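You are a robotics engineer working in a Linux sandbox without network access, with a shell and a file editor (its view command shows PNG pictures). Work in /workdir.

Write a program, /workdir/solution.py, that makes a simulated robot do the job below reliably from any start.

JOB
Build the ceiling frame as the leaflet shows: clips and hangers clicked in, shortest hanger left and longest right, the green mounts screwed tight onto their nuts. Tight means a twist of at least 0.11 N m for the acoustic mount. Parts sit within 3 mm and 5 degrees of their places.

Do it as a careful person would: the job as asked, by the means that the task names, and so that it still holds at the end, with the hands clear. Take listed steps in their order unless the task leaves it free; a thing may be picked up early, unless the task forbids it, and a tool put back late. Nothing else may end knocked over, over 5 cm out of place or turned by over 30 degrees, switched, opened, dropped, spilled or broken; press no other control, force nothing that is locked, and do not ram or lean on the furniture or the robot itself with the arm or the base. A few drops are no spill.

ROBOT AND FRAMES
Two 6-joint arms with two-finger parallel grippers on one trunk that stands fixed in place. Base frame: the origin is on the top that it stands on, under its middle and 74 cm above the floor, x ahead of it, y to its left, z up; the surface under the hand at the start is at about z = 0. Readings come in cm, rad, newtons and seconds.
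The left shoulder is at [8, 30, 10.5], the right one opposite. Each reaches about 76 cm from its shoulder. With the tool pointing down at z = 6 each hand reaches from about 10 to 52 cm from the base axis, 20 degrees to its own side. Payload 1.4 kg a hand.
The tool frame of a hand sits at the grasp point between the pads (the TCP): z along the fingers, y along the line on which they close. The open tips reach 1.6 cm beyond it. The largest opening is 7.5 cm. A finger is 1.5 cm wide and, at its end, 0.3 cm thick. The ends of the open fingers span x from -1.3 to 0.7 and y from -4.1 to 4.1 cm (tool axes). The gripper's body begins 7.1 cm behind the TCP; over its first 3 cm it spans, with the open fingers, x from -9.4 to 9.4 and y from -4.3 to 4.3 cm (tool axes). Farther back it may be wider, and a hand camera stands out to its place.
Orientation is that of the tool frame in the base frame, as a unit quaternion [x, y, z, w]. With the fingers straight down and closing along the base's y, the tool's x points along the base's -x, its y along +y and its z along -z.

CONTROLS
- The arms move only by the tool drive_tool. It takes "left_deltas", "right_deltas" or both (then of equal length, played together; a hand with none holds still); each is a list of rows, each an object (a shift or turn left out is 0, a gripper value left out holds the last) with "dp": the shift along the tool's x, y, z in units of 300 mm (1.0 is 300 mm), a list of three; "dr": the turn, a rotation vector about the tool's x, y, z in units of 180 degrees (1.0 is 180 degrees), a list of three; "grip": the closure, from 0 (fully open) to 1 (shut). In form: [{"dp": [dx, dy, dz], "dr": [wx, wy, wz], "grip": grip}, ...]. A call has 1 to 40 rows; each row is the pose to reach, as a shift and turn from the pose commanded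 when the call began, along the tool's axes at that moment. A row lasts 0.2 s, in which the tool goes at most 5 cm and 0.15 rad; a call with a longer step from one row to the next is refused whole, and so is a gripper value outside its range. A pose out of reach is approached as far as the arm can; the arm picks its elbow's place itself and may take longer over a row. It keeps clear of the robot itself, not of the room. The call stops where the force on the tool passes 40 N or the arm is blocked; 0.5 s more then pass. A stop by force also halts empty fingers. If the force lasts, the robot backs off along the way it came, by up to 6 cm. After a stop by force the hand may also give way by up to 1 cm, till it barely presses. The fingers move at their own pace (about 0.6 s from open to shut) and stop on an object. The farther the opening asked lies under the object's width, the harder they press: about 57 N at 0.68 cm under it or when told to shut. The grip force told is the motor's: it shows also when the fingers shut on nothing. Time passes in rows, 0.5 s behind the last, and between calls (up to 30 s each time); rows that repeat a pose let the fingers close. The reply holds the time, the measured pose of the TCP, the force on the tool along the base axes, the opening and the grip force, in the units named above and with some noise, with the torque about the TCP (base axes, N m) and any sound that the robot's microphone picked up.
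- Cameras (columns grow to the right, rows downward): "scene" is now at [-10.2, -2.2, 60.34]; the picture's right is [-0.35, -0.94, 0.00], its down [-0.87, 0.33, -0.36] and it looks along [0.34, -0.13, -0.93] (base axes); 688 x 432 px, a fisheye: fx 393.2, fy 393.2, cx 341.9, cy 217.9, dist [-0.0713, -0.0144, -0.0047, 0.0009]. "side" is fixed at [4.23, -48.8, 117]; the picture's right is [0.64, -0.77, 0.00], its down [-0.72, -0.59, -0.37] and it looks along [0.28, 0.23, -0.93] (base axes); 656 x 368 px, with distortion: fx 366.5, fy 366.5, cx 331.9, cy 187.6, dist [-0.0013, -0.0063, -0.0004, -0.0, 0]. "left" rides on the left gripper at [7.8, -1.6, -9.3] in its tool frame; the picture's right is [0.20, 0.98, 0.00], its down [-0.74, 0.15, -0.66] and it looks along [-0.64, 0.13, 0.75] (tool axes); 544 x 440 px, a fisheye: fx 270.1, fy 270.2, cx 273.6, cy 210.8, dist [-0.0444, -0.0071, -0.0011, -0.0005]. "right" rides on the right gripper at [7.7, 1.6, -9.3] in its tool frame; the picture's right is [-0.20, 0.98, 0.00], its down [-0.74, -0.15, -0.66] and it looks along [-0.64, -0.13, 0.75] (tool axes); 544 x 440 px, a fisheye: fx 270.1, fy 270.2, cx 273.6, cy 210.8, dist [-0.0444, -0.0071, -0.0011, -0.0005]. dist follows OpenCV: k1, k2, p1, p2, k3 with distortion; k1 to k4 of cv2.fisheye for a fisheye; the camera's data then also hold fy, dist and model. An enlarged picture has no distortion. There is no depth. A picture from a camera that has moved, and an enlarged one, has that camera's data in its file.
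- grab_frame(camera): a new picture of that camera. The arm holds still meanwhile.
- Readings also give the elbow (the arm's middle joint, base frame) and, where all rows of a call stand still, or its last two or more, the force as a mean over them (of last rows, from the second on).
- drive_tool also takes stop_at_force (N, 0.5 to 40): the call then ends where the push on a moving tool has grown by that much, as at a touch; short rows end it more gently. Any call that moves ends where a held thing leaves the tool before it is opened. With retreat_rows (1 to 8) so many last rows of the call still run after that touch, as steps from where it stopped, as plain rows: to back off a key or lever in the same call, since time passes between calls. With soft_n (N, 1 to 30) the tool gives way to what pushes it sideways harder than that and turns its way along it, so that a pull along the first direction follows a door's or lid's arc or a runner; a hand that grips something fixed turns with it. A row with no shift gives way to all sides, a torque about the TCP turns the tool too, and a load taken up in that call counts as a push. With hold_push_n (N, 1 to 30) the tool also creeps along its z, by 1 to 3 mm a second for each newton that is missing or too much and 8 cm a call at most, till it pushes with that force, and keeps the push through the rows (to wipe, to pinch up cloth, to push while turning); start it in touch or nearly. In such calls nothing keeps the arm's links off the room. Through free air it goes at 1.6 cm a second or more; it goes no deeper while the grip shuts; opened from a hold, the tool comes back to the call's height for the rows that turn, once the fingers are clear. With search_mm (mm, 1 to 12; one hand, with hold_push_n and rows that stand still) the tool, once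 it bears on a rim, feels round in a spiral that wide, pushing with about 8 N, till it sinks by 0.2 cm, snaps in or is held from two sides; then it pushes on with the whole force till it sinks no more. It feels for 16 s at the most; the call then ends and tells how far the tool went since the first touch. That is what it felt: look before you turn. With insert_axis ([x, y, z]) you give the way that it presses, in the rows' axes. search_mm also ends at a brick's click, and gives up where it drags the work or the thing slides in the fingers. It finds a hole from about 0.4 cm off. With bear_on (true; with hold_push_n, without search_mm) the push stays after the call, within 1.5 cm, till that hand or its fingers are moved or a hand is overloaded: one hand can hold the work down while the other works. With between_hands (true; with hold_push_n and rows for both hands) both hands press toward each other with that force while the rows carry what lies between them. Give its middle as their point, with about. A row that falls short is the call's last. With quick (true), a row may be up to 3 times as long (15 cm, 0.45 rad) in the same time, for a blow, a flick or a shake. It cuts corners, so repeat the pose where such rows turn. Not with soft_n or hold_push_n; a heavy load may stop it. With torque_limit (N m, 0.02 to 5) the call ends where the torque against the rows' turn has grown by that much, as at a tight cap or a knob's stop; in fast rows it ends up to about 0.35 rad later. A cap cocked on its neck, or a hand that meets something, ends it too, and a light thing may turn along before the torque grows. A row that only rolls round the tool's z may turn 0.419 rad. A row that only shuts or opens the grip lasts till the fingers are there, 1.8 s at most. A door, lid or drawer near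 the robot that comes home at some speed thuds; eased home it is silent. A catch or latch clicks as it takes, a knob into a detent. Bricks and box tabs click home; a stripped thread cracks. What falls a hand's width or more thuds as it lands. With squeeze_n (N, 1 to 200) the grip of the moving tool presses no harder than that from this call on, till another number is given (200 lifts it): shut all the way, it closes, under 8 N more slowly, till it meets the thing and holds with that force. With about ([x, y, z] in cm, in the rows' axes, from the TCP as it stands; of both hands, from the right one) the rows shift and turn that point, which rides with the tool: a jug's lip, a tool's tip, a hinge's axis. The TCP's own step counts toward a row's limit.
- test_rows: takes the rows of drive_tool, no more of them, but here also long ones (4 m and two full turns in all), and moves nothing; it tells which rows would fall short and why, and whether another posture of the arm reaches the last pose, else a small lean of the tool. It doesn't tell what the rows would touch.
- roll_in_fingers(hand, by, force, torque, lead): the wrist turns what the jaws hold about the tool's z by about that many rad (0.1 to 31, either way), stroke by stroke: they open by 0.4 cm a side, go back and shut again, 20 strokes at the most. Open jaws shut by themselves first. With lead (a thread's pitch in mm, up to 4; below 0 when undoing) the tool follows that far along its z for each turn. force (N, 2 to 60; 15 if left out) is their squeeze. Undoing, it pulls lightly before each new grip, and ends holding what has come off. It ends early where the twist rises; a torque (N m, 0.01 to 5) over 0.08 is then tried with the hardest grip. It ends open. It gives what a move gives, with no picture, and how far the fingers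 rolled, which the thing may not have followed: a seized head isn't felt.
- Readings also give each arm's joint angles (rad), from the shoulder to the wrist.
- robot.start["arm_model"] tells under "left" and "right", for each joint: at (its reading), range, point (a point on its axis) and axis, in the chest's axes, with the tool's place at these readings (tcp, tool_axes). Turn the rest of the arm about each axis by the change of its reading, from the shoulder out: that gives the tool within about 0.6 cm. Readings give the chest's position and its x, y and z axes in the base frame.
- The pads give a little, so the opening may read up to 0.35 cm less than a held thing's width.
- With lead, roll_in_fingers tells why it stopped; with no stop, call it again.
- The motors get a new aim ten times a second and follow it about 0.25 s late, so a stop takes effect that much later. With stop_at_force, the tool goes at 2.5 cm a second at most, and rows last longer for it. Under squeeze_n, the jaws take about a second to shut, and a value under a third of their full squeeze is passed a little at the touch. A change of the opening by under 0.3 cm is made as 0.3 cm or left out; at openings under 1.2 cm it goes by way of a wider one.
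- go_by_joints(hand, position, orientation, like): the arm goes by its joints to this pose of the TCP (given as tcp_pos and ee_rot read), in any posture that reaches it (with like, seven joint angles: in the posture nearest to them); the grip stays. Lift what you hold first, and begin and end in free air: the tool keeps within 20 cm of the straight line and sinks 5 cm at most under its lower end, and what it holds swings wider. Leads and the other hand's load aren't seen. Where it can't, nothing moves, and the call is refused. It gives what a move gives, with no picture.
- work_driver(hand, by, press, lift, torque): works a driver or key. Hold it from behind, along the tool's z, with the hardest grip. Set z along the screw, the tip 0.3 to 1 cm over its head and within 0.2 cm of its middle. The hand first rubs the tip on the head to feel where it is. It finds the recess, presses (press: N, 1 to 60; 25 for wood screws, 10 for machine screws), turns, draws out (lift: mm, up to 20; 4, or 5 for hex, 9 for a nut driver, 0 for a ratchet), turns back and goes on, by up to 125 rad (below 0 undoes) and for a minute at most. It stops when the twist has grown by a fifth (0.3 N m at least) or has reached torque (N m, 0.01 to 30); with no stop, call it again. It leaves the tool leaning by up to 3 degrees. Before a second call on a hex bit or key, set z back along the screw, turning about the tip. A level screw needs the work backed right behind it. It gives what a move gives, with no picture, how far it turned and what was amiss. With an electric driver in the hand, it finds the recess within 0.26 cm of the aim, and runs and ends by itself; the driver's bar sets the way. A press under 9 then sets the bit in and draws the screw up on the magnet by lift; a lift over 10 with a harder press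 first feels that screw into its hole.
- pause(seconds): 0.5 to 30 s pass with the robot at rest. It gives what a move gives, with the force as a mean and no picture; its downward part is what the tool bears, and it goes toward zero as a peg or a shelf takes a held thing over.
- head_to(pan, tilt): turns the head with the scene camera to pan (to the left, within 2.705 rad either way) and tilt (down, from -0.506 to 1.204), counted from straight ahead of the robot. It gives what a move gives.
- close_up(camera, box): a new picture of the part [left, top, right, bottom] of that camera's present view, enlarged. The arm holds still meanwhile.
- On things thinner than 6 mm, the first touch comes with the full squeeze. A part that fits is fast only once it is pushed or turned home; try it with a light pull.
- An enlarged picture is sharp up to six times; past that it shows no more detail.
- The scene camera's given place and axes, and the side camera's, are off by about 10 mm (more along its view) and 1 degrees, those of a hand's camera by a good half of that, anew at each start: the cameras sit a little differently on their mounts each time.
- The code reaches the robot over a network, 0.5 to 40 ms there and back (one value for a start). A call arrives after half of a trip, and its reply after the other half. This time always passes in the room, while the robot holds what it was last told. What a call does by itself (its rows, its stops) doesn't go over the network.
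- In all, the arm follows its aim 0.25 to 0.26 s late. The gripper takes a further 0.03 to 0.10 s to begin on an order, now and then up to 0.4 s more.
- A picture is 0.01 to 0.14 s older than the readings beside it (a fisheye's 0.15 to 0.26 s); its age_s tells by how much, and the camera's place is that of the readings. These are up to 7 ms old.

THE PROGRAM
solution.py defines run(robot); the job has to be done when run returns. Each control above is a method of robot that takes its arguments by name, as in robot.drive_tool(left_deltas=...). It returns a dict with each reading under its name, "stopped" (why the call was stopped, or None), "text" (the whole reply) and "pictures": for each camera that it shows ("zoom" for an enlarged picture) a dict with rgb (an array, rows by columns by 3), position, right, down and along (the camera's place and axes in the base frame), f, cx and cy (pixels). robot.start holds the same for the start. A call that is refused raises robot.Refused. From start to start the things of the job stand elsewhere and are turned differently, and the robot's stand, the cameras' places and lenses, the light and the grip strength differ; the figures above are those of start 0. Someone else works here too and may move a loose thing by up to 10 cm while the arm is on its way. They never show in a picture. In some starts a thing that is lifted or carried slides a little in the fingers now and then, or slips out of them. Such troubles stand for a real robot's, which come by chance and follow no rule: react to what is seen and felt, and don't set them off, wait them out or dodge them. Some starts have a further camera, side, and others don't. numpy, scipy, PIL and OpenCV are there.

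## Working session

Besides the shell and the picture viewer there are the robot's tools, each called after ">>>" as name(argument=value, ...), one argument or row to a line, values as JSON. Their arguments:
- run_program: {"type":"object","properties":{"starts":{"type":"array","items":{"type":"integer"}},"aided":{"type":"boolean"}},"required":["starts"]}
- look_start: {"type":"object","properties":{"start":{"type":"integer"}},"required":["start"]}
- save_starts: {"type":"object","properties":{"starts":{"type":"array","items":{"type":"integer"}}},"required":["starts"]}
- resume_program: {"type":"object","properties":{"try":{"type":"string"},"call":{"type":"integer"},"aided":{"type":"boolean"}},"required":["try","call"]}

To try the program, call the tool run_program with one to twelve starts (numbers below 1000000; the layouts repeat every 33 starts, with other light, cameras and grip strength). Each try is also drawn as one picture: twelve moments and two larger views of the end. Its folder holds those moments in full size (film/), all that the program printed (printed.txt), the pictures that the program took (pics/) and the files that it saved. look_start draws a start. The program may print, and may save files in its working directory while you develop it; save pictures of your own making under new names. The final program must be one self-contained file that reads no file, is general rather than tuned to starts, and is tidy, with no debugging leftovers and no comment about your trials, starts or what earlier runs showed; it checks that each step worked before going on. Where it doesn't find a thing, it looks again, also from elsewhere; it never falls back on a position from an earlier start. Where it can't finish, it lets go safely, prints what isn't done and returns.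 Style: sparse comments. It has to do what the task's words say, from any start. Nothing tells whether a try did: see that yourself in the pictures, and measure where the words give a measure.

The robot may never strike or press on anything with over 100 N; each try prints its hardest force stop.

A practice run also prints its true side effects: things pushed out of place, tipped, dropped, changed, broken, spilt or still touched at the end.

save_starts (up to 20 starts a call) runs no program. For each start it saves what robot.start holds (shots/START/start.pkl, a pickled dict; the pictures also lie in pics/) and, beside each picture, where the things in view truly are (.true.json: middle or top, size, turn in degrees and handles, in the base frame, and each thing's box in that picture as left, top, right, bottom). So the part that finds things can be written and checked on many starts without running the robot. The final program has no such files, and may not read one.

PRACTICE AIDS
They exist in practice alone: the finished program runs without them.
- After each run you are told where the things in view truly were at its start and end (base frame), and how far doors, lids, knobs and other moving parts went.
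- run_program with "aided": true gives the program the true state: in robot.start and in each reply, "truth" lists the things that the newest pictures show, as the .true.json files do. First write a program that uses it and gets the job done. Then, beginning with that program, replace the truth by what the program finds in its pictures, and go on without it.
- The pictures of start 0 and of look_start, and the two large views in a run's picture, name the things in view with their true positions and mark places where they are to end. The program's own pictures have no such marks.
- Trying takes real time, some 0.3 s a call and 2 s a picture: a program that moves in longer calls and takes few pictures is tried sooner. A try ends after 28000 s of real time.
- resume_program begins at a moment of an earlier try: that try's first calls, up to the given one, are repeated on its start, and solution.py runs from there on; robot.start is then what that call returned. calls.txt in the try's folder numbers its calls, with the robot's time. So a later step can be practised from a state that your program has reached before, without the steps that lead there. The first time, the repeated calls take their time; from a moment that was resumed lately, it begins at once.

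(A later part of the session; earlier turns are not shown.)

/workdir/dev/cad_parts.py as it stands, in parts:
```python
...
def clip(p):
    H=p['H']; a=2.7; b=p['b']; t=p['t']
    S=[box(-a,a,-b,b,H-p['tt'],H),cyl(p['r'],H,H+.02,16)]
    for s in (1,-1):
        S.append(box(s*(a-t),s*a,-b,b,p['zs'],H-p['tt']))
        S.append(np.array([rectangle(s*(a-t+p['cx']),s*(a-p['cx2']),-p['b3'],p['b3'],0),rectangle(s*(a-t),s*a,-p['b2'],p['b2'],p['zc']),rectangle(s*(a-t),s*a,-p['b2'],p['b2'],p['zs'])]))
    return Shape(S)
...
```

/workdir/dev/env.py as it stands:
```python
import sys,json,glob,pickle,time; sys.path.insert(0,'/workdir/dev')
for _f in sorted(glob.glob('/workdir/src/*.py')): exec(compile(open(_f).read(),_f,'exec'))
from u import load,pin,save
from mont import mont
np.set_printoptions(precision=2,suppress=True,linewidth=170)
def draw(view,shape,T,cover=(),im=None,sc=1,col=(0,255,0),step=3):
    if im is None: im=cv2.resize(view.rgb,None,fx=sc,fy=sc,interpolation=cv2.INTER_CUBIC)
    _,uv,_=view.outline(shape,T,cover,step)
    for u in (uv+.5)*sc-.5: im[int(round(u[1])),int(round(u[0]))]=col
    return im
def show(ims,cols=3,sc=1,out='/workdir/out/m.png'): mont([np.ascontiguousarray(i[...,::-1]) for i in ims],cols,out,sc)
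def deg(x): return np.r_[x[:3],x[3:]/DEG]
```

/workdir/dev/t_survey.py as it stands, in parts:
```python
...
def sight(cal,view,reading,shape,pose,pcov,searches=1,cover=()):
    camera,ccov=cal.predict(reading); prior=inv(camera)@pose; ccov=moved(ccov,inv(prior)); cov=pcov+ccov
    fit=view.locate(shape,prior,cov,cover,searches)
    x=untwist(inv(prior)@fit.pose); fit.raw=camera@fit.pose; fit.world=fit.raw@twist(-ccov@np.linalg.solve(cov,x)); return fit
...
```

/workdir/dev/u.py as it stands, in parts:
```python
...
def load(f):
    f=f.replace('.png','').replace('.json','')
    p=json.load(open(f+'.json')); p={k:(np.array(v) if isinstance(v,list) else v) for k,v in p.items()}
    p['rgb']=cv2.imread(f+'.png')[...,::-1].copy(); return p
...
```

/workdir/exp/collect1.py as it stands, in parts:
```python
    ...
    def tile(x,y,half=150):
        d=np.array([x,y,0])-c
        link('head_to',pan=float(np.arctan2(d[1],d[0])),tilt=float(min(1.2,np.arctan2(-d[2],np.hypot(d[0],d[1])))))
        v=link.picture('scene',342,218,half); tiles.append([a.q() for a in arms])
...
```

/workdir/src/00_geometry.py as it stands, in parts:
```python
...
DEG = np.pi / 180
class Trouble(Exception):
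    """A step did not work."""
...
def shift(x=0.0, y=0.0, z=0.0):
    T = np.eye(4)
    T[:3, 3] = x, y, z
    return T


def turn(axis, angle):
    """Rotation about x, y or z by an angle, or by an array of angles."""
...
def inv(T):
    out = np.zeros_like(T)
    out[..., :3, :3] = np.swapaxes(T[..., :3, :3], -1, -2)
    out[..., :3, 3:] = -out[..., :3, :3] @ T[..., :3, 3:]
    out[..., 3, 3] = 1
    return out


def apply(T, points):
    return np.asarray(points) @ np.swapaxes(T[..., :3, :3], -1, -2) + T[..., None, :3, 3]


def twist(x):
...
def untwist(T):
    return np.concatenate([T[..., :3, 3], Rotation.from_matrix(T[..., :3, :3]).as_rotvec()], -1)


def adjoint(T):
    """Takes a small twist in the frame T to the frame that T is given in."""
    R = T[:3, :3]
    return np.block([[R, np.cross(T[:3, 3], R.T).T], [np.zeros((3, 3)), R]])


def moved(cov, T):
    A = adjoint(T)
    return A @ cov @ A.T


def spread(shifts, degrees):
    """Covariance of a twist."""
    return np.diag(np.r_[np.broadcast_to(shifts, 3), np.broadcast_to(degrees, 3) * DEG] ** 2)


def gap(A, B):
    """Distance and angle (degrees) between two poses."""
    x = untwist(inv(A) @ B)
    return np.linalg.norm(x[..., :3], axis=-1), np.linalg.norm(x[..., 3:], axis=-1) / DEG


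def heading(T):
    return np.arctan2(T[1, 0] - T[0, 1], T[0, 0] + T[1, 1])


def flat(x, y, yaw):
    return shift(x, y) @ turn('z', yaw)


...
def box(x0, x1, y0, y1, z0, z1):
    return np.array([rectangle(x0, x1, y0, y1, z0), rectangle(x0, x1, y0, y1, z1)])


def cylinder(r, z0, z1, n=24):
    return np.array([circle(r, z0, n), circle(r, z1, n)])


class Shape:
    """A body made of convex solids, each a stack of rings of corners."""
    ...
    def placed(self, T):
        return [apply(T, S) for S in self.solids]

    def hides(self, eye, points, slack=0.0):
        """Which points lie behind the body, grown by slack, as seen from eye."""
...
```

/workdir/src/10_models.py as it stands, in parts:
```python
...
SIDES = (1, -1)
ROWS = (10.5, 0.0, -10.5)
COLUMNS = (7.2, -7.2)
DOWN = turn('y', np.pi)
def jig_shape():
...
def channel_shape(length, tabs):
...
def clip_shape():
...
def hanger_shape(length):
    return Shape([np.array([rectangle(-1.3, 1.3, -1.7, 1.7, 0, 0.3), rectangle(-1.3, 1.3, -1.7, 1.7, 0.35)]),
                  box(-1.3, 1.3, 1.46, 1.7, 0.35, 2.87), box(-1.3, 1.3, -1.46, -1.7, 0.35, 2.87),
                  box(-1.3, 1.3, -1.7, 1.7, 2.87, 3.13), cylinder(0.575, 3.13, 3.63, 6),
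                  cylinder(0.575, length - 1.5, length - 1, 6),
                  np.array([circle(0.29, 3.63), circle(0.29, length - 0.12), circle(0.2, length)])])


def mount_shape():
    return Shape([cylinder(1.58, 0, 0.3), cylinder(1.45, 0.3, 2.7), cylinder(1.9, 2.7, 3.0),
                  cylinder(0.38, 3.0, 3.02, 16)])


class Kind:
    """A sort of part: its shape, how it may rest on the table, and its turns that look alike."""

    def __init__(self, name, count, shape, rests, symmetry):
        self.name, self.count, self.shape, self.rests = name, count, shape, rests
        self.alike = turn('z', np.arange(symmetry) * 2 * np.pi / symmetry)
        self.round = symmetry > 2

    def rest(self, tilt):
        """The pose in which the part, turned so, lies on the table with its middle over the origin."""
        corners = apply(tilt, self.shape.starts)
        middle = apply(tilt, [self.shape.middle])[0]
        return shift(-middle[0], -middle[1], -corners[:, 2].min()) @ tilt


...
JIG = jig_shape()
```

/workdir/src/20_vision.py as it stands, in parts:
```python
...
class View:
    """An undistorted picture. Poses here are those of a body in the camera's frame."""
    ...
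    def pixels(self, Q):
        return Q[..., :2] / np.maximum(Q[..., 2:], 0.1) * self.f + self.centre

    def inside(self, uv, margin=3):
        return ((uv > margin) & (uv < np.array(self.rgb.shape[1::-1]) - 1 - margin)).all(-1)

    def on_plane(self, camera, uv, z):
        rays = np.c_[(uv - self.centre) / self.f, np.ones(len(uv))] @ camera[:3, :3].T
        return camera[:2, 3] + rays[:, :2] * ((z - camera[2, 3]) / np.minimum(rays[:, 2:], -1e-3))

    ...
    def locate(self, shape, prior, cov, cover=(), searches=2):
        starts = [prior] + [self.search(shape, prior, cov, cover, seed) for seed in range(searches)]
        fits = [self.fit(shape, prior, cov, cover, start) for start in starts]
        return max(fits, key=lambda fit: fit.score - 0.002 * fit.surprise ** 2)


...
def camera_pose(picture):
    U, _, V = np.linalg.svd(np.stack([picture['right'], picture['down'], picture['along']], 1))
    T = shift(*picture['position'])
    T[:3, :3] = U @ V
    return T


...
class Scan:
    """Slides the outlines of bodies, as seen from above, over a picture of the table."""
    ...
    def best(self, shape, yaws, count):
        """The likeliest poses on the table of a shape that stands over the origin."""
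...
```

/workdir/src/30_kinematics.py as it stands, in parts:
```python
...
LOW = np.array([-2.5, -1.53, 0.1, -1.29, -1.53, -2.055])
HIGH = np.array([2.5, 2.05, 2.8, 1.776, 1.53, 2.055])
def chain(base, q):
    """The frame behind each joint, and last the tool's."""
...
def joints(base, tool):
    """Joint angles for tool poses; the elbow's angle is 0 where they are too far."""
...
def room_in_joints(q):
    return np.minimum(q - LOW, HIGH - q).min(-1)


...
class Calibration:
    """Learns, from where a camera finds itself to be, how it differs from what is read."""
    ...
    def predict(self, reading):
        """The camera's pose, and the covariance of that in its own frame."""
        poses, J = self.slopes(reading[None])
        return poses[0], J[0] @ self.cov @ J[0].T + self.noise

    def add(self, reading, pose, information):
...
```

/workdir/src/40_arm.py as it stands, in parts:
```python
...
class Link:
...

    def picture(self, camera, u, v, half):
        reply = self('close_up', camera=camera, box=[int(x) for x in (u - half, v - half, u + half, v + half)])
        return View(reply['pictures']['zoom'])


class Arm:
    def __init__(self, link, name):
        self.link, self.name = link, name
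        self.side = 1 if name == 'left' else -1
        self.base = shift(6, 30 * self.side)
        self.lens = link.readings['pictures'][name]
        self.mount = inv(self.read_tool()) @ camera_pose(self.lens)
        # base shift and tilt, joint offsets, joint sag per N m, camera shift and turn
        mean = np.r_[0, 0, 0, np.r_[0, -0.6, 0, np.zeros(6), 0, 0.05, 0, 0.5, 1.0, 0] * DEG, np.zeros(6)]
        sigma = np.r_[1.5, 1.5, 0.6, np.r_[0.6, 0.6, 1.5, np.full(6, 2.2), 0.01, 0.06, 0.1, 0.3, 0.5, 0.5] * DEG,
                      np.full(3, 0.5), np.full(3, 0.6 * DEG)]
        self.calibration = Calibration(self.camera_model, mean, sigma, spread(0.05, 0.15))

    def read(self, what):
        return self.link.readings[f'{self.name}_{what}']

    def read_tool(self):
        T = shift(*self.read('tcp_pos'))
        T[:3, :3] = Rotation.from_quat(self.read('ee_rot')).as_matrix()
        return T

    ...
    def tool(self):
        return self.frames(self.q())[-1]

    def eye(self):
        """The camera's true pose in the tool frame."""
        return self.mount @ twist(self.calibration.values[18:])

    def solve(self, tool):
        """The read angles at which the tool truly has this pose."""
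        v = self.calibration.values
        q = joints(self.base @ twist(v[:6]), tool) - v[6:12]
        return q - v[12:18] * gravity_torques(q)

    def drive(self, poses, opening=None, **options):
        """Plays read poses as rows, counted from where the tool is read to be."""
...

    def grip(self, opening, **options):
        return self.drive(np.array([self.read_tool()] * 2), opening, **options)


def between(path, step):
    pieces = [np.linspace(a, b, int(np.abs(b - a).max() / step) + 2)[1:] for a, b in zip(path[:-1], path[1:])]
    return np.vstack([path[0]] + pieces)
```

View /workdir/out/m.png

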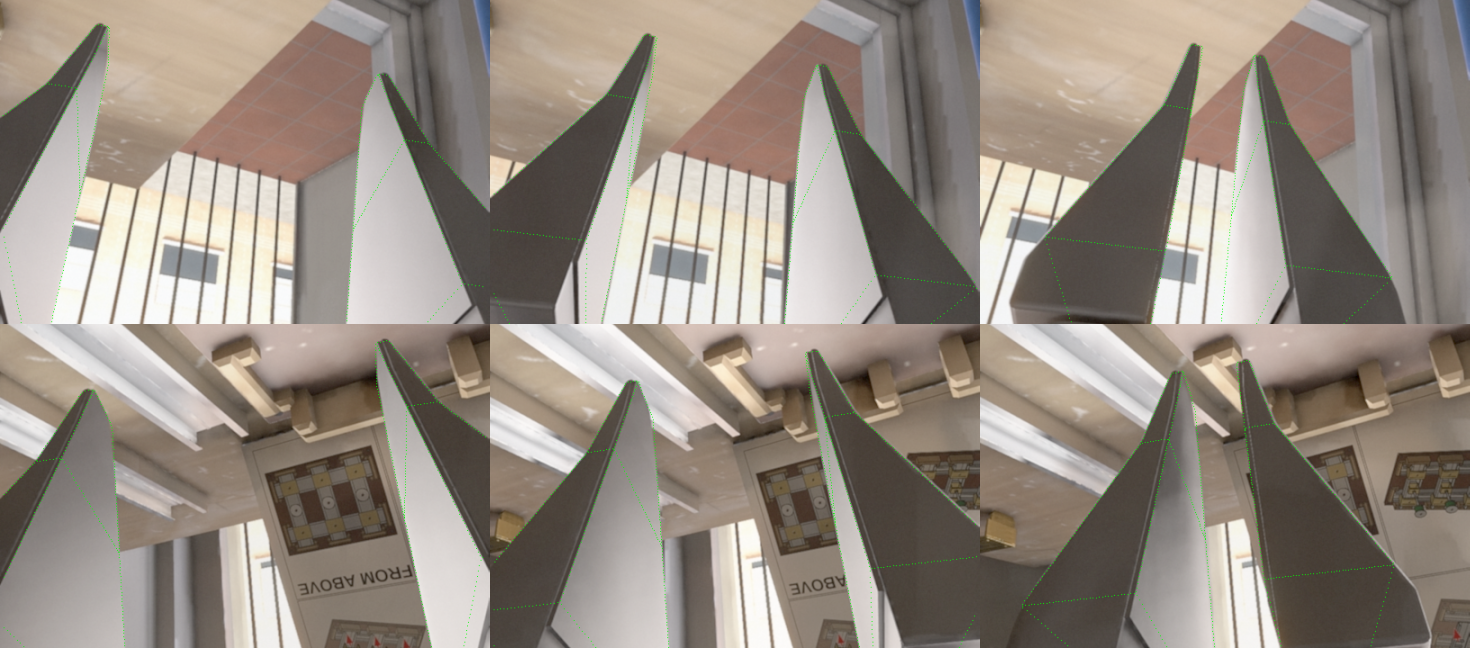

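```bash
cd /workdir; cat > dev/leaf.py <<'E'
exec(open('/workdir/dev/cad.py').read())
exec(open('dev/t_survey.py').read().split('\n',1)[1].split('for d in sys.argv')[0])
ims=[]
for d in sorted(glob.glob('runs/010_*')):
    s=int(d.split('start')[1]); v=View(pin(load(d+'/pics/000_scene')))
    views=[View(load(f)) for f in sorted(glob.glob(d+'/pics/*zoom.png'))[6:]]
    cal=Calibration(lambda v,g: twist(v[6:])@g@twist(v[:6]),np.zeros(12),np.r_[1,1,1.5,np.ones(3)*DEG,.3,.3,.3,np.ones(3)*.2*DEG],spread(.05,.05))
    v=views[0]; P=Scan(v,v.given,(10,60,-55,55)).best(JIG,np.arange(-12,13,2)*DEG,1)[0]
    f=sight(cal,v,v.given,JIG,P,spread((2,2,.01),(.01,.01,3)),2); print(s,f.score,f.count,f.world[:2,3],heading(f.world)/DEG)
    C=inv(f.pose); im=v.rgb.copy()
    leaf=Shape([np.array([[(17,y,0),(23,y,25),(29,y,0)] for y in (-18.5,18.5)])])
    ims.append(draw(v,leaf,f.pose,im=im,step=1.5)[:450])
show(ims,3,.75)
E
python3 dev/leaf.py
```

```text
0 0.6077962237771735 787 [ 37.29 -16.02] 0.427179405545588
11 0.6016440866489781 900 [29.67 -2.04] -0.33219074398700627
14 0.5949056323727155 836 [36.08 -8.61] -0.9503193001727086
20 0.6350999658839779 800 [ 35.95 -28.16] -0.0910608927919357
31 0.6392680093757194 830 [35.81 23.3 ] 0.0738326210471722
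5 0.6250824028355174 805 [37.56 23.49] 0.40510327887666964
```

View /workdir/out/m.png

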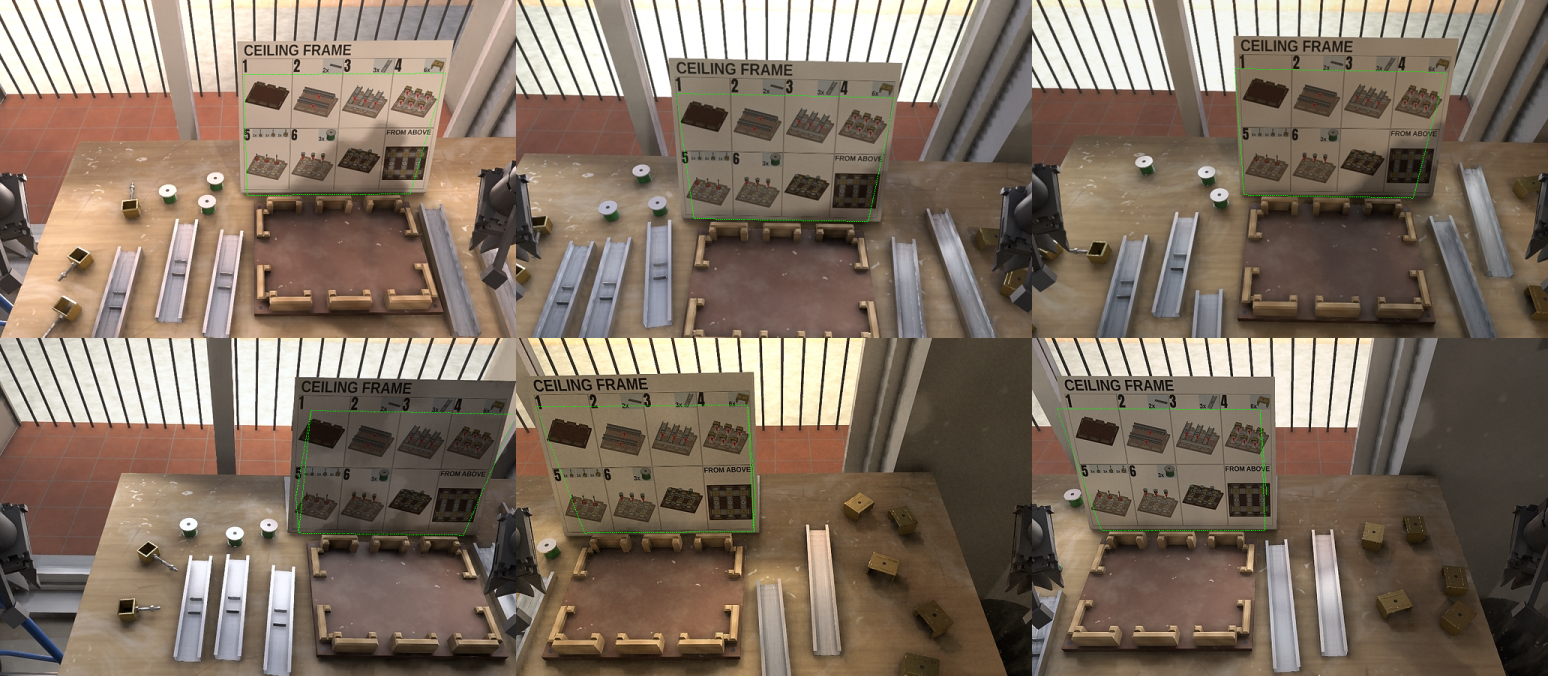

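```bash
cd /workdir; cat >> dev/leaf.py <<'E'
    cs={0:((238,42),(452,41),(240,193),(428,192)),11:((669,58),(902,63),(683,218),(881,221)),14:((1234,36),(1456,39),(1240,195),(1433,197)),31:(None,(751,374),(561,532),(758,532))}.get(s)
    if cs and cs[0]:
        uv=(np.array(cs)%[516,338])/.75; b=v.on_plane(C,uv[2:],0); w=np.linalg.norm(b[0]-b[1])
        z=min(np.arange(10,40,.1),key=lambda z:abs(np.linalg.norm(np.diff(v.on_plane(C,uv[:2],z),axis=0))-w)); print('   base',b.ravel(),'top',z,v.on_plane(C,uv[:2],z).ravel())
    print('   table far edge', v.on_plane(C,np.array([[100,{0:141,11:153,14:141,20:137,31:133,5:135}[s]/.75]]),0))
E
python3 dev/leaf.py
```

```text
  File "/workdir/dev/leaf.py", line 14
    cs={0:((238,42),(452,41),(240,193),(428,192)),11:((669,58),(902,63),(683,218),(881,221)),14:((1234,36),(1456,39),(1240,195),(1433,197)),31:(None,(751,374),(561,532),(758,532))}.get(s)
IndentationError: unexpected indent
```

```bash
cd /workdir; sed -i '/^show(ims/d' dev/leaf.py; python3 dev/leaf.py
```

```text
0 0.6077962237771735 787 [ 37.29 -16.02] 0.427179405545588
   base [ 17.65  20.06  17.46 -22.76] top 25.199999999999946 [ 34.63  19.75  34.4  -23.08]
   table far edge [[36.65 62.58]]
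11 0.6016440866489781 900 [29.67 -2.04] -0.33219074398700627
   base [ 17.02  20.77  17.14 -21.34] top 26.099999999999945 [ 32.28  20.97  32.18 -21.16]
   table far edge [[37.35 45.95]]
14 0.5949056323727155 836 [36.08 -8.61] -0.9503193001727086
   base [ 16.85  19.32  17.31 -22.96] top 25.599999999999945 [ 33.5   19.56  33.85 -22.73]
   table far edge [[34.44 53.57]]
20 0.6350999658839779 800 [ 35.95 -28.16] -0.0910608927919357
   table far edge [[35.57 73.12]]
31 0.6392680093757194 830 [35.81 23.3 ] 0.0738326210471722
   table far edge [[38.26 22.73]]
5 0.6250824028355174 805 [37.56 23.49] 0.40510327887666964
   table far edge [[37.26 22.45]]
```

```bash
cd /workdir; python3 - <<'E'
s=open('src/10_models.py').read()
s=s[:s.index('class Kind:')]
s+='''def finger_shape(opening):
    def ring(z, thick, side):
        u = (1.6 - z) / 6.4
        back, inner = -0.7 - 5.8 * u, -0.05 + 0.36 * u
        corners = ((0.6, inner), (back, inner), (back, (inner + thick) / 2), (0.6, thick))
        return [(x, side * (opening / 2 + y), z) for x, y in corners]

    levels = ((1.6, 0.27), (-1.02, 0.736), (-4.8, 2.33))
    return Shape([np.array([ring(*a, s), ring(*b, s)]) for s in SIDES for a, b in zip(levels, levels[1:])])


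def hand_balls(opening, side):
    """The gripper and its camera as balls (x, y, z, radius) in the tool frame."""
    rows = [(1.45, 0.16, (0.45, -0.6)), (0.4, 0.27, (0.35, -1.55)), (-1.0, 0.4, (0.25, -1.3, -2.7)),
            (-2.8, 0.8, (-0.2, -2.2, -4.0)), (-5.0, 1.25, (-0.6, -3.2, -5.8)), (-5.8, 1.2, (-8.3,))]
    return np.array([(x, s * (opening / 2 + r), z, r) for z, r, xs in rows for x in xs for s in SIDES]
                    + [(x, y, -8.6, 2.0) for x in (-1.2, -7.6) for y in (-3.2, 0, 3.2)]
                    + [(-4.4, 0, -12, 3.6), (3.5, -0.8 * side, -12.5, 1.6), (8.4, -1.7 * side, -9.8, 2.3)])


def pinches(point, width, headings, leans, depth=0.0, final=range(-90, 91)):
    """Grasps with the middle of the fingertips depth past point; a positive lean lowers the camera."""
    return [(shift(*point) @ turn('z', h * DEG) @ turn('y', -lean * DEG) @ DOWN @ shift(z=depth - 1.6),
             width, lean in final) for h in headings for lean in leans]


def seen_from(tilt, grasps):
    """Grasps given for a part that is turned by tilt, in the part's own frame."""
    return [(inv(tilt) @ pose, width, False) for pose, width, _ in grasps]


class Kind:
    """A sort of part: its shape, how it rests on the table, its turns that look alike, its grasps."""

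    def __init__(self, name, shape, tilts, symmetry, grasps, boxes=None):
        self.name, self.shape = name, shape
        self.rests = [self.rest(tilt) for tilt in tilts]
        self.alike = turn('z', np.arange(symmetry) * 2 * np.pi / symmetry)
        self.grasps, self.widths, self.final = map(np.array, zip(*grasps))
        self.boxes = np.array(boxes or [(shape.low, shape.high)], float)
        self.family = [self]
        balls = []
        for low, high in self.boxes:
            r = min((high - low).min() / 2, 1.0)
            grid = [np.linspace(a + r, b - r, int(np.ceil((b - a - 2 * r) / 2.5)) + 1) for a, b in zip(low, high)]
            balls += [(*p, r) for p in itertools.product(*grid)]
        self.balls = np.array(balls)

    def rest(self, tilt):
        """The pose in which the part, turned so, lies on the table with its middle over the origin."""
        middle = apply(tilt, [self.shape.middle])[0]
        return shift(-middle[0], -middle[1], -apply(tilt, self.shape.starts)[:, 2].min()) @ tilt


def channel_kind(name, length):
    grasps = [g for lean in range(-24, 41, 8)
              for g in pinches((0, 0, 0.5 + 0.6 * abs(np.sin(lean * DEG))), 4.7, (0, 180), [lean])]
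    return Kind(name, channel_shape(length, length < 25), [UPRIGHT], 2, grasps)


def clip_kind():
    grasps = pinches((0, 0, 2.1), 5.4, (90, 270), range(-30, 43, 6), 0.5)
    grasps += pinches((0, 0, 2.95), 4.2, (0, 180), range(-30, 49, 6), 0.7, final=())
    return Kind('clip', clip_shape(), [UPRIGHT], 2, grasps)


def hanger_kind(name, length, droop, hold, width):
    grasps = pinches((0, 0, length - 1.25), 1.0, (0, 180), range(-30, 43, 6), 0.6)
    grasps += pinches((0, 0, hold), width, (0, 180), range(60, 133, 8), 0.4, final=())
    grasps += pinches((0, 0, 1.7), 3.4, (0, 180), range(-134, -45, 11), 0.4, final=())
    boxes = [((-1.3, -1.7, 0), (1.3, 1.7, 3.13)), ((-0.5, -0.5, 3.13), (0.5, 0.5, length))]
    return Kind(name, hanger_shape(length), [turn('y', (90 + droop) * DEG), UPRIGHT], 2, grasps, boxes)


def mount_kind():
    grasps = pinches((0, 0, 2.85), 3.8, range(0, 360, 15), (0, 8, 16, 24, 32, 40, 48), 0.8, final=range(35))
    return Kind('mount', mount_shape(), [UPRIGHT], 24, grasps)


UPRIGHT = np.eye(4)
LONG, SHORT = channel_kind('long channel', 30), channel_kind('short channel', 23)
CLIP, MOUNT = clip_kind(), mount_kind()
HANGERS = [hanger_kind('short hanger', 7.5, 0, 6.25, 1.0), hanger_kind('medium hanger', 9.5, 0, 8.25, 1.0),
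           hanger_kind('long hanger', 11.5, 6, 7.0, 0.58)]
LONG.family = SHORT.family = [LONG, SHORT]
HANGERS[0].family = HANGERS[1].family = HANGERS[2].family = HANGERS
JIG = jig_shape()
LEAFLET = Shape([box(0, 0.3, -21.15, 21.15, 0, 30.2)])

# The places in the jig's frame, step by step
STEPS = [[(LONG, shift(x, 0, 1.2) @ turn('z', np.pi / 2)) for x in COLUMNS],
         [(SHORT, shift(0, y, 3.0)) for y in ROWS],
         [(CLIP, shift(x, y, 1.9) @ turn('z', np.pi / 2)) for x in COLUMNS for y in ROWS],
         *[[(kind, shift(0, y, 3.08))] for kind, y in zip(HANGERS, ROWS)],
         *[[(MOUNT, shift(0, y, 2.08 + kind.shape.high[2]))] for kind, y in zip(HANGERS, ROWS)]]
'''
open('src/10_models.py','w').write(s)

s=open('src/40_arm.py').read()
s=s.replace('''    def picture(self, camera, u, v, half):
        reply = self('close_up', camera=camera, box=[int(x) for x in (u - half, v - half, u + half, v + half)])
        return View(reply['pictures']['zoom'])
''','''    def picture(self, camera, points, least, most=170):
        """An enlarged picture that takes in points (camera frame), 2 * least to 2 * most pixels wide."""
        lens = self.robot.start['pictures'][camera]
        points = np.array(points, float)
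        off = np.linalg.norm(points[:, :2], axis=1, keepdims=True) + 1e-9
        angle = np.arctan2(off, points[:, 2:])
        size = np.array(lens['rgb'].shape[1::-1])
        uv = points[:, :2] / off * lens['f'] * angle * (1 - 0.05 * angle ** 2) + [lens['cx'], lens['cy']]
        low, high = uv.min(0).clip(0, size), uv.max(0).clip(0, size)
        half = int(np.clip((high - low).max() / 2 + 12, least, most))
        u, v = map(int, np.clip((low + high) / 2, half, size - half))
        reply = self('close_up', camera=camera, box=[u - half, v - half, u + half, v + half])
        return View(reply['pictures']['zoom'])


class Look:
    """A picture, with what is known of where its camera was and of what rides in front of it."""

    def __init__(self, view, calibration, reading, riders=()):
        self.view, self.calibration, self.reading = view, calibration, reading
        self.riders = list(riders)
        self.camera, self.cov = calibration.predict(reading)

    def cover(self, bodies):
        return self.riders + [(shape, inv(self.camera) @ pose, 0.1) for shape, pose in bodies]

    def shows(self, shape, pose, bodies=()):
        """The share of a body's corners that is in the picture and not covered."""
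        Q = apply(inv(self.camera) @ pose, shape.starts)
        free = (Q[:, 2] > 1) & self.view.inside(self.view.pixels(Q))
        for other, place, slack in self.cover(bodies):
            free[free] = ~other.hides(inv(place)[:3, 3], apply(inv(place), Q[free]), slack)
        return free.mean()

    def find(self, shape, pose, doubt, bodies=(), searches=1):
        prior = inv(self.camera) @ pose
        own = moved(self.cov, inv(prior))
        fit = self.view.locate(shape, prior, doubt + own, self.cover(bodies), searches)
        blame = own @ np.linalg.solve(doubt + own, untwist(inv(prior) @ fit.pose))
        fit.world = self.camera @ fit.pose @ twist(-blame)
        return fit

    def learn(self, fit, pose, doubt):
        A = adjoint(inv(fit.pose))
        information = np.linalg.solve(np.eye(6) + fit.information @ doubt, fit.information)
        self.calibration.add(self.reading, pose @ inv(fit.pose), A.T @ information @ A)
        self.camera, self.cov = self.calibration.predict(self.reading)

    def seen(self, fit):
        """The body's pose as this camera's arm has to aim at it."""
        return self.camera @ fit.pose


class Head:
    def __init__(self, link):
        self.link = link
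        sigma = np.r_[1, 1, 1.5, np.full(3, DEG), np.full(3, 0.3), np.full(3, 0.2 * DEG)]
        self.calibration = Calibration(lambda v, given: twist(v[6:]) @ given @ twist(v[:6]),
                                       np.zeros(12), sigma, spread(0.05, 0.05))

    def look_at(self, x, y, half=150):
        tilt = min(1.2, np.arctan2(62, np.hypot(x + 8, y)))
        self.link('head_to', pan=float(np.arctan2(y, x + 8)), tilt=float(tilt))
        return self.zoom([[0, 0, 1]], half, half)

    def zoom(self, points, least=40, most=170):
        view = self.link.picture('scene', points, least, most)
        return Look(view, self.calibration, view.given)
''')
s=s.replace('''        self.lens = link.readings['pictures'][name]
        self.mount = inv(self.read_tool()) @ camera_pose(self.lens)
''','''        self.mount = inv(self.read_tool()) @ camera_pose(link.robot.start['pictures'][name])
        self.held = None
        self.ready = False
''')
s=s.replace("np.full(3, 0.5), np.full(3, 0.6 * DEG)]","0.45, 0.45, 0.9, np.full(3, 0.5 * DEG)]")
s=s.replace('''    def grip(self, opening, **options):
        return self.drive(np.array([self.read_tool()] * 2), opening, **options)
''','''    def reach(self, tool, step=1.5, within=0.05, opening=None, **options):
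        """Goes straight to a true pose, and corrects what the soft joints leave."""
        aim = chain(self.base, self.solve(tool))[-1]
        for _ in range(5):
            here = self.read_tool()
            distance, angle = gap(here, aim)
            if distance < within and angle < 8 * within and opening is None:
                break
            rows = int(max(distance / step, angle / (3 * step))) + 1
            poses = here @ twist(np.outer(np.arange(1, rows + 1) / rows, untwist(inv(here) @ aim)))
            if self.drive(poses, opening, **options)['stopped']:
                return False
            opening = None
        return gap(self.read_tool(), aim)[0] < max(0.25, within)

    def grip(self, opening, **options):
        self.drive(np.array([self.read_tool()] * 2), opening, **options)
        return self.read('grip_width')

    def look(self, points, least=100):
        """A picture of points, given as the arm would aim at them."""
        view = self.link.picture(self.name, apply(inv(self.tool() @ self.eye()), points), least)
        riders = [(finger_shape(self.read('grip_width')), inv(self.eye()), 0.08),
                  (Shape([box(-9.4, 1, -6, 6, -9, -4.8)]), inv(self.eye()), 0)]
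        return Look(view, self.calibration, joints(self.base, view.given @ inv(self.mount)), riders)

    def balls(self, q, opening, held=None):
        """Middles and radii of balls that fill the arm from its elbow on, and what it holds."""
        frames = self.frames(q)
        hand = hand_balls(opening, self.side)
        if held:
            hand = np.vstack([hand, np.c_[apply(held.in_hand, held.kind.balls[:, :3]), held.kind.balls[:, 3]]])
        elbow, wrist, end = (frames[i][..., None, :3, 3] for i in (2, 3, 4))
        links = [elbow + (wrist - elbow) * t for t in (0, 0.25, 0.5, 0.75, 1)] + [end]
        return np.concatenate(links + [apply(frames[-1], hand[:, :3])], -2), np.r_[np.full(6, 4.5), hand[:, 3]]

    def silhouette(self):
        frames = self.frames(self.q())
        solids = Shape([cylinder(6, 0, 16, 8)]).placed(self.base)
        for i, length in ((1, 26.4), (2, 25.2), (3, 7.4), (5, 17)):
            solids += Shape([cylinder(5.5, -4, length + 2, 8)]).placed(frames[i])
        return Shape(solids + Shape([box(0, 10, -3.5, 3.5, -14, -8)]).placed(frames[6]))
''')
open('src/40_arm.py','w').write(s)
E
cat > src/50_table.py <<'E'
# ---------------------------------------------------------------- what is where

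FIXED = spread(0.02, 0.05)


class Part:
    def __init__(self, kind, rest, pose):
        self.kind, self.rest, self.pose = kind, rest, pose
        self.in_hand = None
        self.vague = True

    def doubt(self, far, degrees):
        """Covariance of the pose of a part that is known to rest on the table."""
        return moved(spread((far, far, 0.06), (0.6, 0.8, degrees)), inv(self.rest))

    def lay(self, pose):
        T = pose @ inv(self.rest)
        self.pose = flat(*T[:2, 3], heading(T)) @ self.rest

    def middle(self):
        return apply(self.pose, [self.kind.shape.middle])[0]

    def corners(self, pose=None):
        return apply(self.pose if pose is None else pose,
                     list(itertools.product(*zip(self.kind.shape.low, self.kind.shape.high))))


class Obstacles:
    def __init__(self, boxes):
        """boxes: (pose, low corner, high corner, growth) each."""
        self.back = inv(np.array([T @ shift(*(np.add(low, high) / 2)) for T, low, high, _ in boxes]))
        self.half = np.array([np.subtract(high, low) / 2 + grow for _, low, high, grow in boxes])

    def clearance(self, middles, radii):
        """The least distance from each set of balls to the table or to a box."""
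        least = middles[..., 2].copy()
        points = middles.reshape(-1, 3)
        centre, size = (points.min(0) + points.max(0)) / 2, np.linalg.norm(np.ptp(points, axis=0)) / 2
        for back, half in zip(self.back, self.half):
            if np.linalg.norm(np.maximum(np.abs(apply(back, [centre])) - half, 0)) < size + 12:
                beyond = np.maximum(np.abs(apply(back, middles)) - half, 0)
                least = np.minimum(least, np.sqrt((beyond ** 2).sum(-1)))
        return (least - radii).min(-1)


class Table:
    def __init__(self):
        self.jig = self.leaflet = None
        self.loose, self.fitted = [], []
        self.frame = JIG

    def fit_in(self, part, place):
        self.loose.remove(part)
        self.fitted.append(part)
        part.place, part.pose = place, self.jig @ place
        self.frame = Shape(self.frame.solids + part.kind.shape.placed(place))

    def bodies(self, but=None):
        """What may hide a loose part."""
        return [(self.frame, self.jig)] + [(p.kind.shape, p.pose) for p in self.loose
                                           if p is not but and p.in_hand is None]

    def obstacles(self, but=(), arm=None):
        boxes = [(self.jig, S.min((0, 1)), S.max((0, 1)), 0) for S in JIG.solids if np.ptp(S[..., 2]) > 1]
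        boxes += [(self.leaflet, (0, -21.2, 0), (16, 21.2, 30.2), 0.8), (shift(-3), (-7, -6, 0), (7, 6, 70), 1)]
        for s in SIDES:
            boxes += [(shift(6, 30 * s), (-4, -4, 0), (4, 4, 15), 0.5),
                      (shift(6, 30 * s), (-4, -10, 0), (4, 10, 0.6), 0.5)]
        for part in self.loose + self.fitted:
            if part not in but and part.in_hand is None:
                grow = 0 if part in self.fitted else 0.5 if part.vague else 0.2
                boxes += [(part.pose, low, high, grow) for low, high in part.kind.boxes]
        if arm:
            boxes += [(shift(*p), (0, 0, 0), (0, 0, 0), r) for p, r in zip(*arm.balls(arm.q(), 7.5)) if r > 1]
        return Obstacles(boxes)

    def on_top(self, points, margin=0.0):
        """Whether points lie over the part of the table that is used, and off the jig and the leaflet."""
        x, y, _ = np.moveaxis(apply(inv(self.jig), points), -1, 0)
        return ((np.asarray(points)[..., 0] > margin - 6) & (x < 38 - margin) & (np.abs(y) < 68 - margin)
                & ((np.abs(y) > 17) | (x < -13.5)))


def identify(look, part, doubt, bodies, searches):
    """Fits the part and those like it; returns the kind that explains most of the picture, and its fit."""
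    fits = {}
    for kind in part.kind.family:
        rest = kind.rests[[r is part.rest for r in part.kind.rests].index(True)]
        pose = part.pose @ inv(part.rest) @ rest
        if kind in HANGERS:
            pose[:2, 3] = part.pose[:2, 3]
        along = 0 if kind is part.kind or kind in HANGERS else 3.5
        fit = max((look.find(kind.shape, pose @ shift(x), doubt, bodies, searches) for x in {0, along, -along}),
                  key=lambda fit: fit.score)
        fits[kind] = fit, rest
    kind = max(fits, key=lambda kind: (fits[kind][0].score - 0.33) * fits[kind][0].count)
    return kind, *fits[kind]


def spot_parts(look, table, kinds, bodies, every_way):
    """Likely parts in a picture, the likeliest first."""
    size = look.view.rgb.shape[0]
    seen = look.view.on_plane(look.camera, np.array(list(itertools.product((0, size), (0, size)))), 0)
    low = np.maximum(seen.min(0), (-8, table.jig[1, 3] - 70))
    high = np.minimum(seen.max(0), table.jig[:2, 3] + (40, 70))
    if (high - low).min() < 20:
        return []
    scan = Scan(look.view, look.camera, (low[0], high[0], low[1], high[1]))
    found = []
    for kind in kinds:
        for rest in kind.rests[:None if every_way else 1]:
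            shape = Shape(kind.shape.placed(rest))
            upright = rest[2, 2] ** 2 > 0.9
            yaws = np.arange(0, 2 * np.pi / (len(kind.alike) if upright else 1), 0.4 / shape.radius)
            for spot in scan.best(shape, yaws, 9 if kind is CLIP else 6):
                part = Part(kind, rest, spot @ rest)
                if table.on_top([part.middle()])[0] and look.shows(kind.shape, part.pose, bodies) > 0.8:
                    fit = look.find(kind.shape, part.pose, part.doubt(0.3, 30 / shape.radius), bodies, 0)
                    part.lay(fit.world)
                    found.append((fit.score, part))
    return [part for score, part in sorted(found, key=lambda pair: -pair[0]) if score > 0.3]


def overlap(a, b):
    def within(a, b):
        points = apply(inv(b.pose) @ a.pose, a.kind.balls[:, :3])[:, None]
        return (np.maximum(b.kind.boxes[:, 0] - points, points - b.kind.boxes[:, 1]).max(-1) < 0.3).any()

    return within(a, b) or within(b, a)
E
cat > src/60_planning.py <<'E'
# ---------------------------------------------------------------- planning

HOVER = 4.0


def open_for(width):
    return np.minimum(width + 2.2, 7.5)


def clearance(arm, q, obstacles, opening, held=None):
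    """The least distance between the arm, with what it holds, and anything else."""
    middles, radii = arm.balls(q, opening, held)
    shoulder, elbow = (T[..., None, :3, 3] for T in arm.frames(q)[1:3])
    offset, upper = middles[..., 6:, :] - shoulder, elbow - shoulder
    along = np.clip((offset * upper).sum(-1, keepdims=True) / 26.4 ** 2, 0, 1)
    own = (np.linalg.norm(offset - along * upper, axis=-1) - radii[6:] - 3.5).min(-1)
    return np.minimum(own, obstacles.clearance(middles, radii))


def route(arm, goal, obstacles, opening, random):
    """Joint angles to pass through on a clear way to goal."""
    start = arm.q()
    ends = np.array([start, goal])
    room = clearance(arm, ends, obstacles, opening, arm.held)
    ends_at = arm.frames(ends)[-1][:, :3, 3]

    def clear(path):
        q = between(path, 0.03)
        away = np.linalg.norm(arm.frames(q)[-1][:, None, :3, 3] - ends_at, axis=-1)
        wanted = np.minimum((room + away / 5 - 0.2).min(1), 2.0)
        return all((clearance(arm, q[k::4], obstacles, opening, arm.held) >= wanted[k::4]).all()
                   for k in range(min(4, len(q))))

    for wildness in (0.0, 0.04, 0.08, 0.15, 0.3, 0.5, 0.8):
        paths = []
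        for _ in range(60 if wildness else 1):
            vias = start + np.outer((random.uniform(0, 0.35), random.uniform(0.65, 1)), goal - start)
            vias += wildness * (random.normal(size=6) * 0.5 + random.normal(size=(2, 6)) * 0.5
                                + [0, -1.0, 0, -0.6, 0, 0]) * [0.5, 1, 1, 1, 0.5, 1]
            paths.append([start, *np.clip(vias, LOW + 0.03, HIGH - 0.03), goal])
        for path in sorted(paths, key=lambda path: np.abs(np.diff(path, axis=0)).sum()):
            if clear(path):
                return path
    raise Trouble('no clear way for the arm')


def effort(arm, tools, rise=HOVER):
    """How awkward each tool pose is for the arm; infinite where it or the pose above is out of reach."""
    v = arm.calibration.values
    cost = 3 * (1 + tools[..., 2, 2])
    for z in (0, rise):
        q = joints(arm.base @ twist(v[:6]), shift(z=z) @ tools) - v[6:12]
        spare = np.minimum(room_in_joints(q), q[..., 2] - 0.25) - (0.03 if arm.ready else 0.07)
        cost = cost + np.where(spare > 0, 0.02 / (np.abs(spare) + 0.02), np.inf)
    return cost


class Hop:
    """One carry of a part: by which arm, in which grasp, and to which place or free spot."""

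    def __init__(self, cost, part, arm, grasp, target, place=None):
        self.cost, self.part, self.arm, self.grasp, self.target, self.place = cost, part, arm, grasp, target, place


def free_spots(table, part, obstacles, random):
    """Poses on the table at which the part has room."""
    spots = []
    for rest in part.kind.rests[:2 if part.kind in HANGERS else 1]:
        yaws = np.arange(0, 2 * np.pi / (len(part.kind.alike) if rest[2, 2] > 0.9 else 1), 15 * DEG)
        grid = np.array(list(itertools.product(range(8, 56, 3), range(-66, 67, 3))), float)
        poses = np.tile(turn('z', yaws), (len(grid), 1, 1))
        poses[:, :2, 3] = np.repeat(grid, len(yaws), 0)
        poses = poses[random.permutation(len(poses))[:5000]] @ rest
        middles = apply(poses, part.kind.balls[:, :3])
        poses = poses[table.on_top(middles, 10).all(1)]
        middles = apply(poses, part.kind.balls[:, :3]) * [1, 1, 0] + [0, 0, 0.5]
        lifted = Obstacles.clearance(obstacles, middles + [0, 0, 3], 0) > 2.0
        spots += [(rest, pose) for pose in poses[lifted & (obstacles.beside(middles) > 3.0)][:900]]
    return spots


def plan(table, arms, part, places, random, shunned=()):
    """The first hop of the best way to bring a part to one of the places, regrasping on the table if need be."""
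    kind = part.kind
    obstacles = table.obstacles(but=[part])
    spots = [(part.rest, part.pose)] + free_spots(table, part, obstacles, random)
    poses = np.array([pose for _, pose in spots])
    goals = [(place, table.jig @ place @ alike) for place in places for alike in kind.alike[:2]]
    goal_poses = np.array([pose for _, pose in goals])
    tools = np.concatenate([poses, goal_poses])[:, None] @ kind.grasps
    cost = np.array([effort(arm, tools) for arm in arms])
    for a, arm in enumerate(arms):
        lowest = apply(tools, hand_balls(5, arm.side)[[0, 2, -11, -1], :3])[..., 2] - [0.16, 0.16, 1.2, 2.3]
        cost[a][lowest.min(-1) < 0.1] = np.inf
    cost[:, len(spots):, ~kind.final] = np.inf
    cost[:, len(spots):] *= 2
    for arm, grasp in shunned:
        cost[arms.index(arm), 0, grasp] += 3
    checked = set()

    def passes(a, p, g):
        if (a, p, g) not in checked:
            checked.add((a, p, g))
            q = arms[a].solve(np.array([tools[p, g], shift(z=HOVER) @ tools[p, g]]))
            opening = open_for(kind.widths[g]) if p < len(spots) else kind.widths[g] + 0.9
            if clearance(arms[a], q, obstacles, opening).min() < 0.1:
                cost[a, p, g] = np.inf
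        return np.isfinite(cost[a, p, g])

    for _ in range(600):
        ahead = [np.r_[np.full(len(spots), np.inf), np.zeros(len(goals))]]
        for _ in range(4):
            holding = (cost + ahead[-1][:, None]).min(1)
            ahead.append(np.minimum(ahead[0], 2.5 + (cost + holding[:, None]).min((0, 2))))
        total, p, hops = ahead[-1][0], 0, []
        if not np.isfinite(total):
            return None
        for rest in ahead[-2::-1]:
            if p < len(spots):
                then = cost + rest[:, None]
                a, g = np.unravel_index((cost[:, p] + then.min(1)).argmin(), holding.shape)
                hops.append((a, g, p, then[a, :, g].argmin()))
                p = hops[-1][3]
        if all([passes(a, p, g) and passes(a, to, g) for a, g, p, to in hops]):
            a, g, _, to = hops[0]
            if to < len(spots):
                return Hop(total, part, arms[a], g, spots[to])
            return Hop(total, part, arms[a], g, (None, goals[to - len(spots)][1]), goals[to - len(spots)][0])
    return None
E
```

```text
(no output)
```

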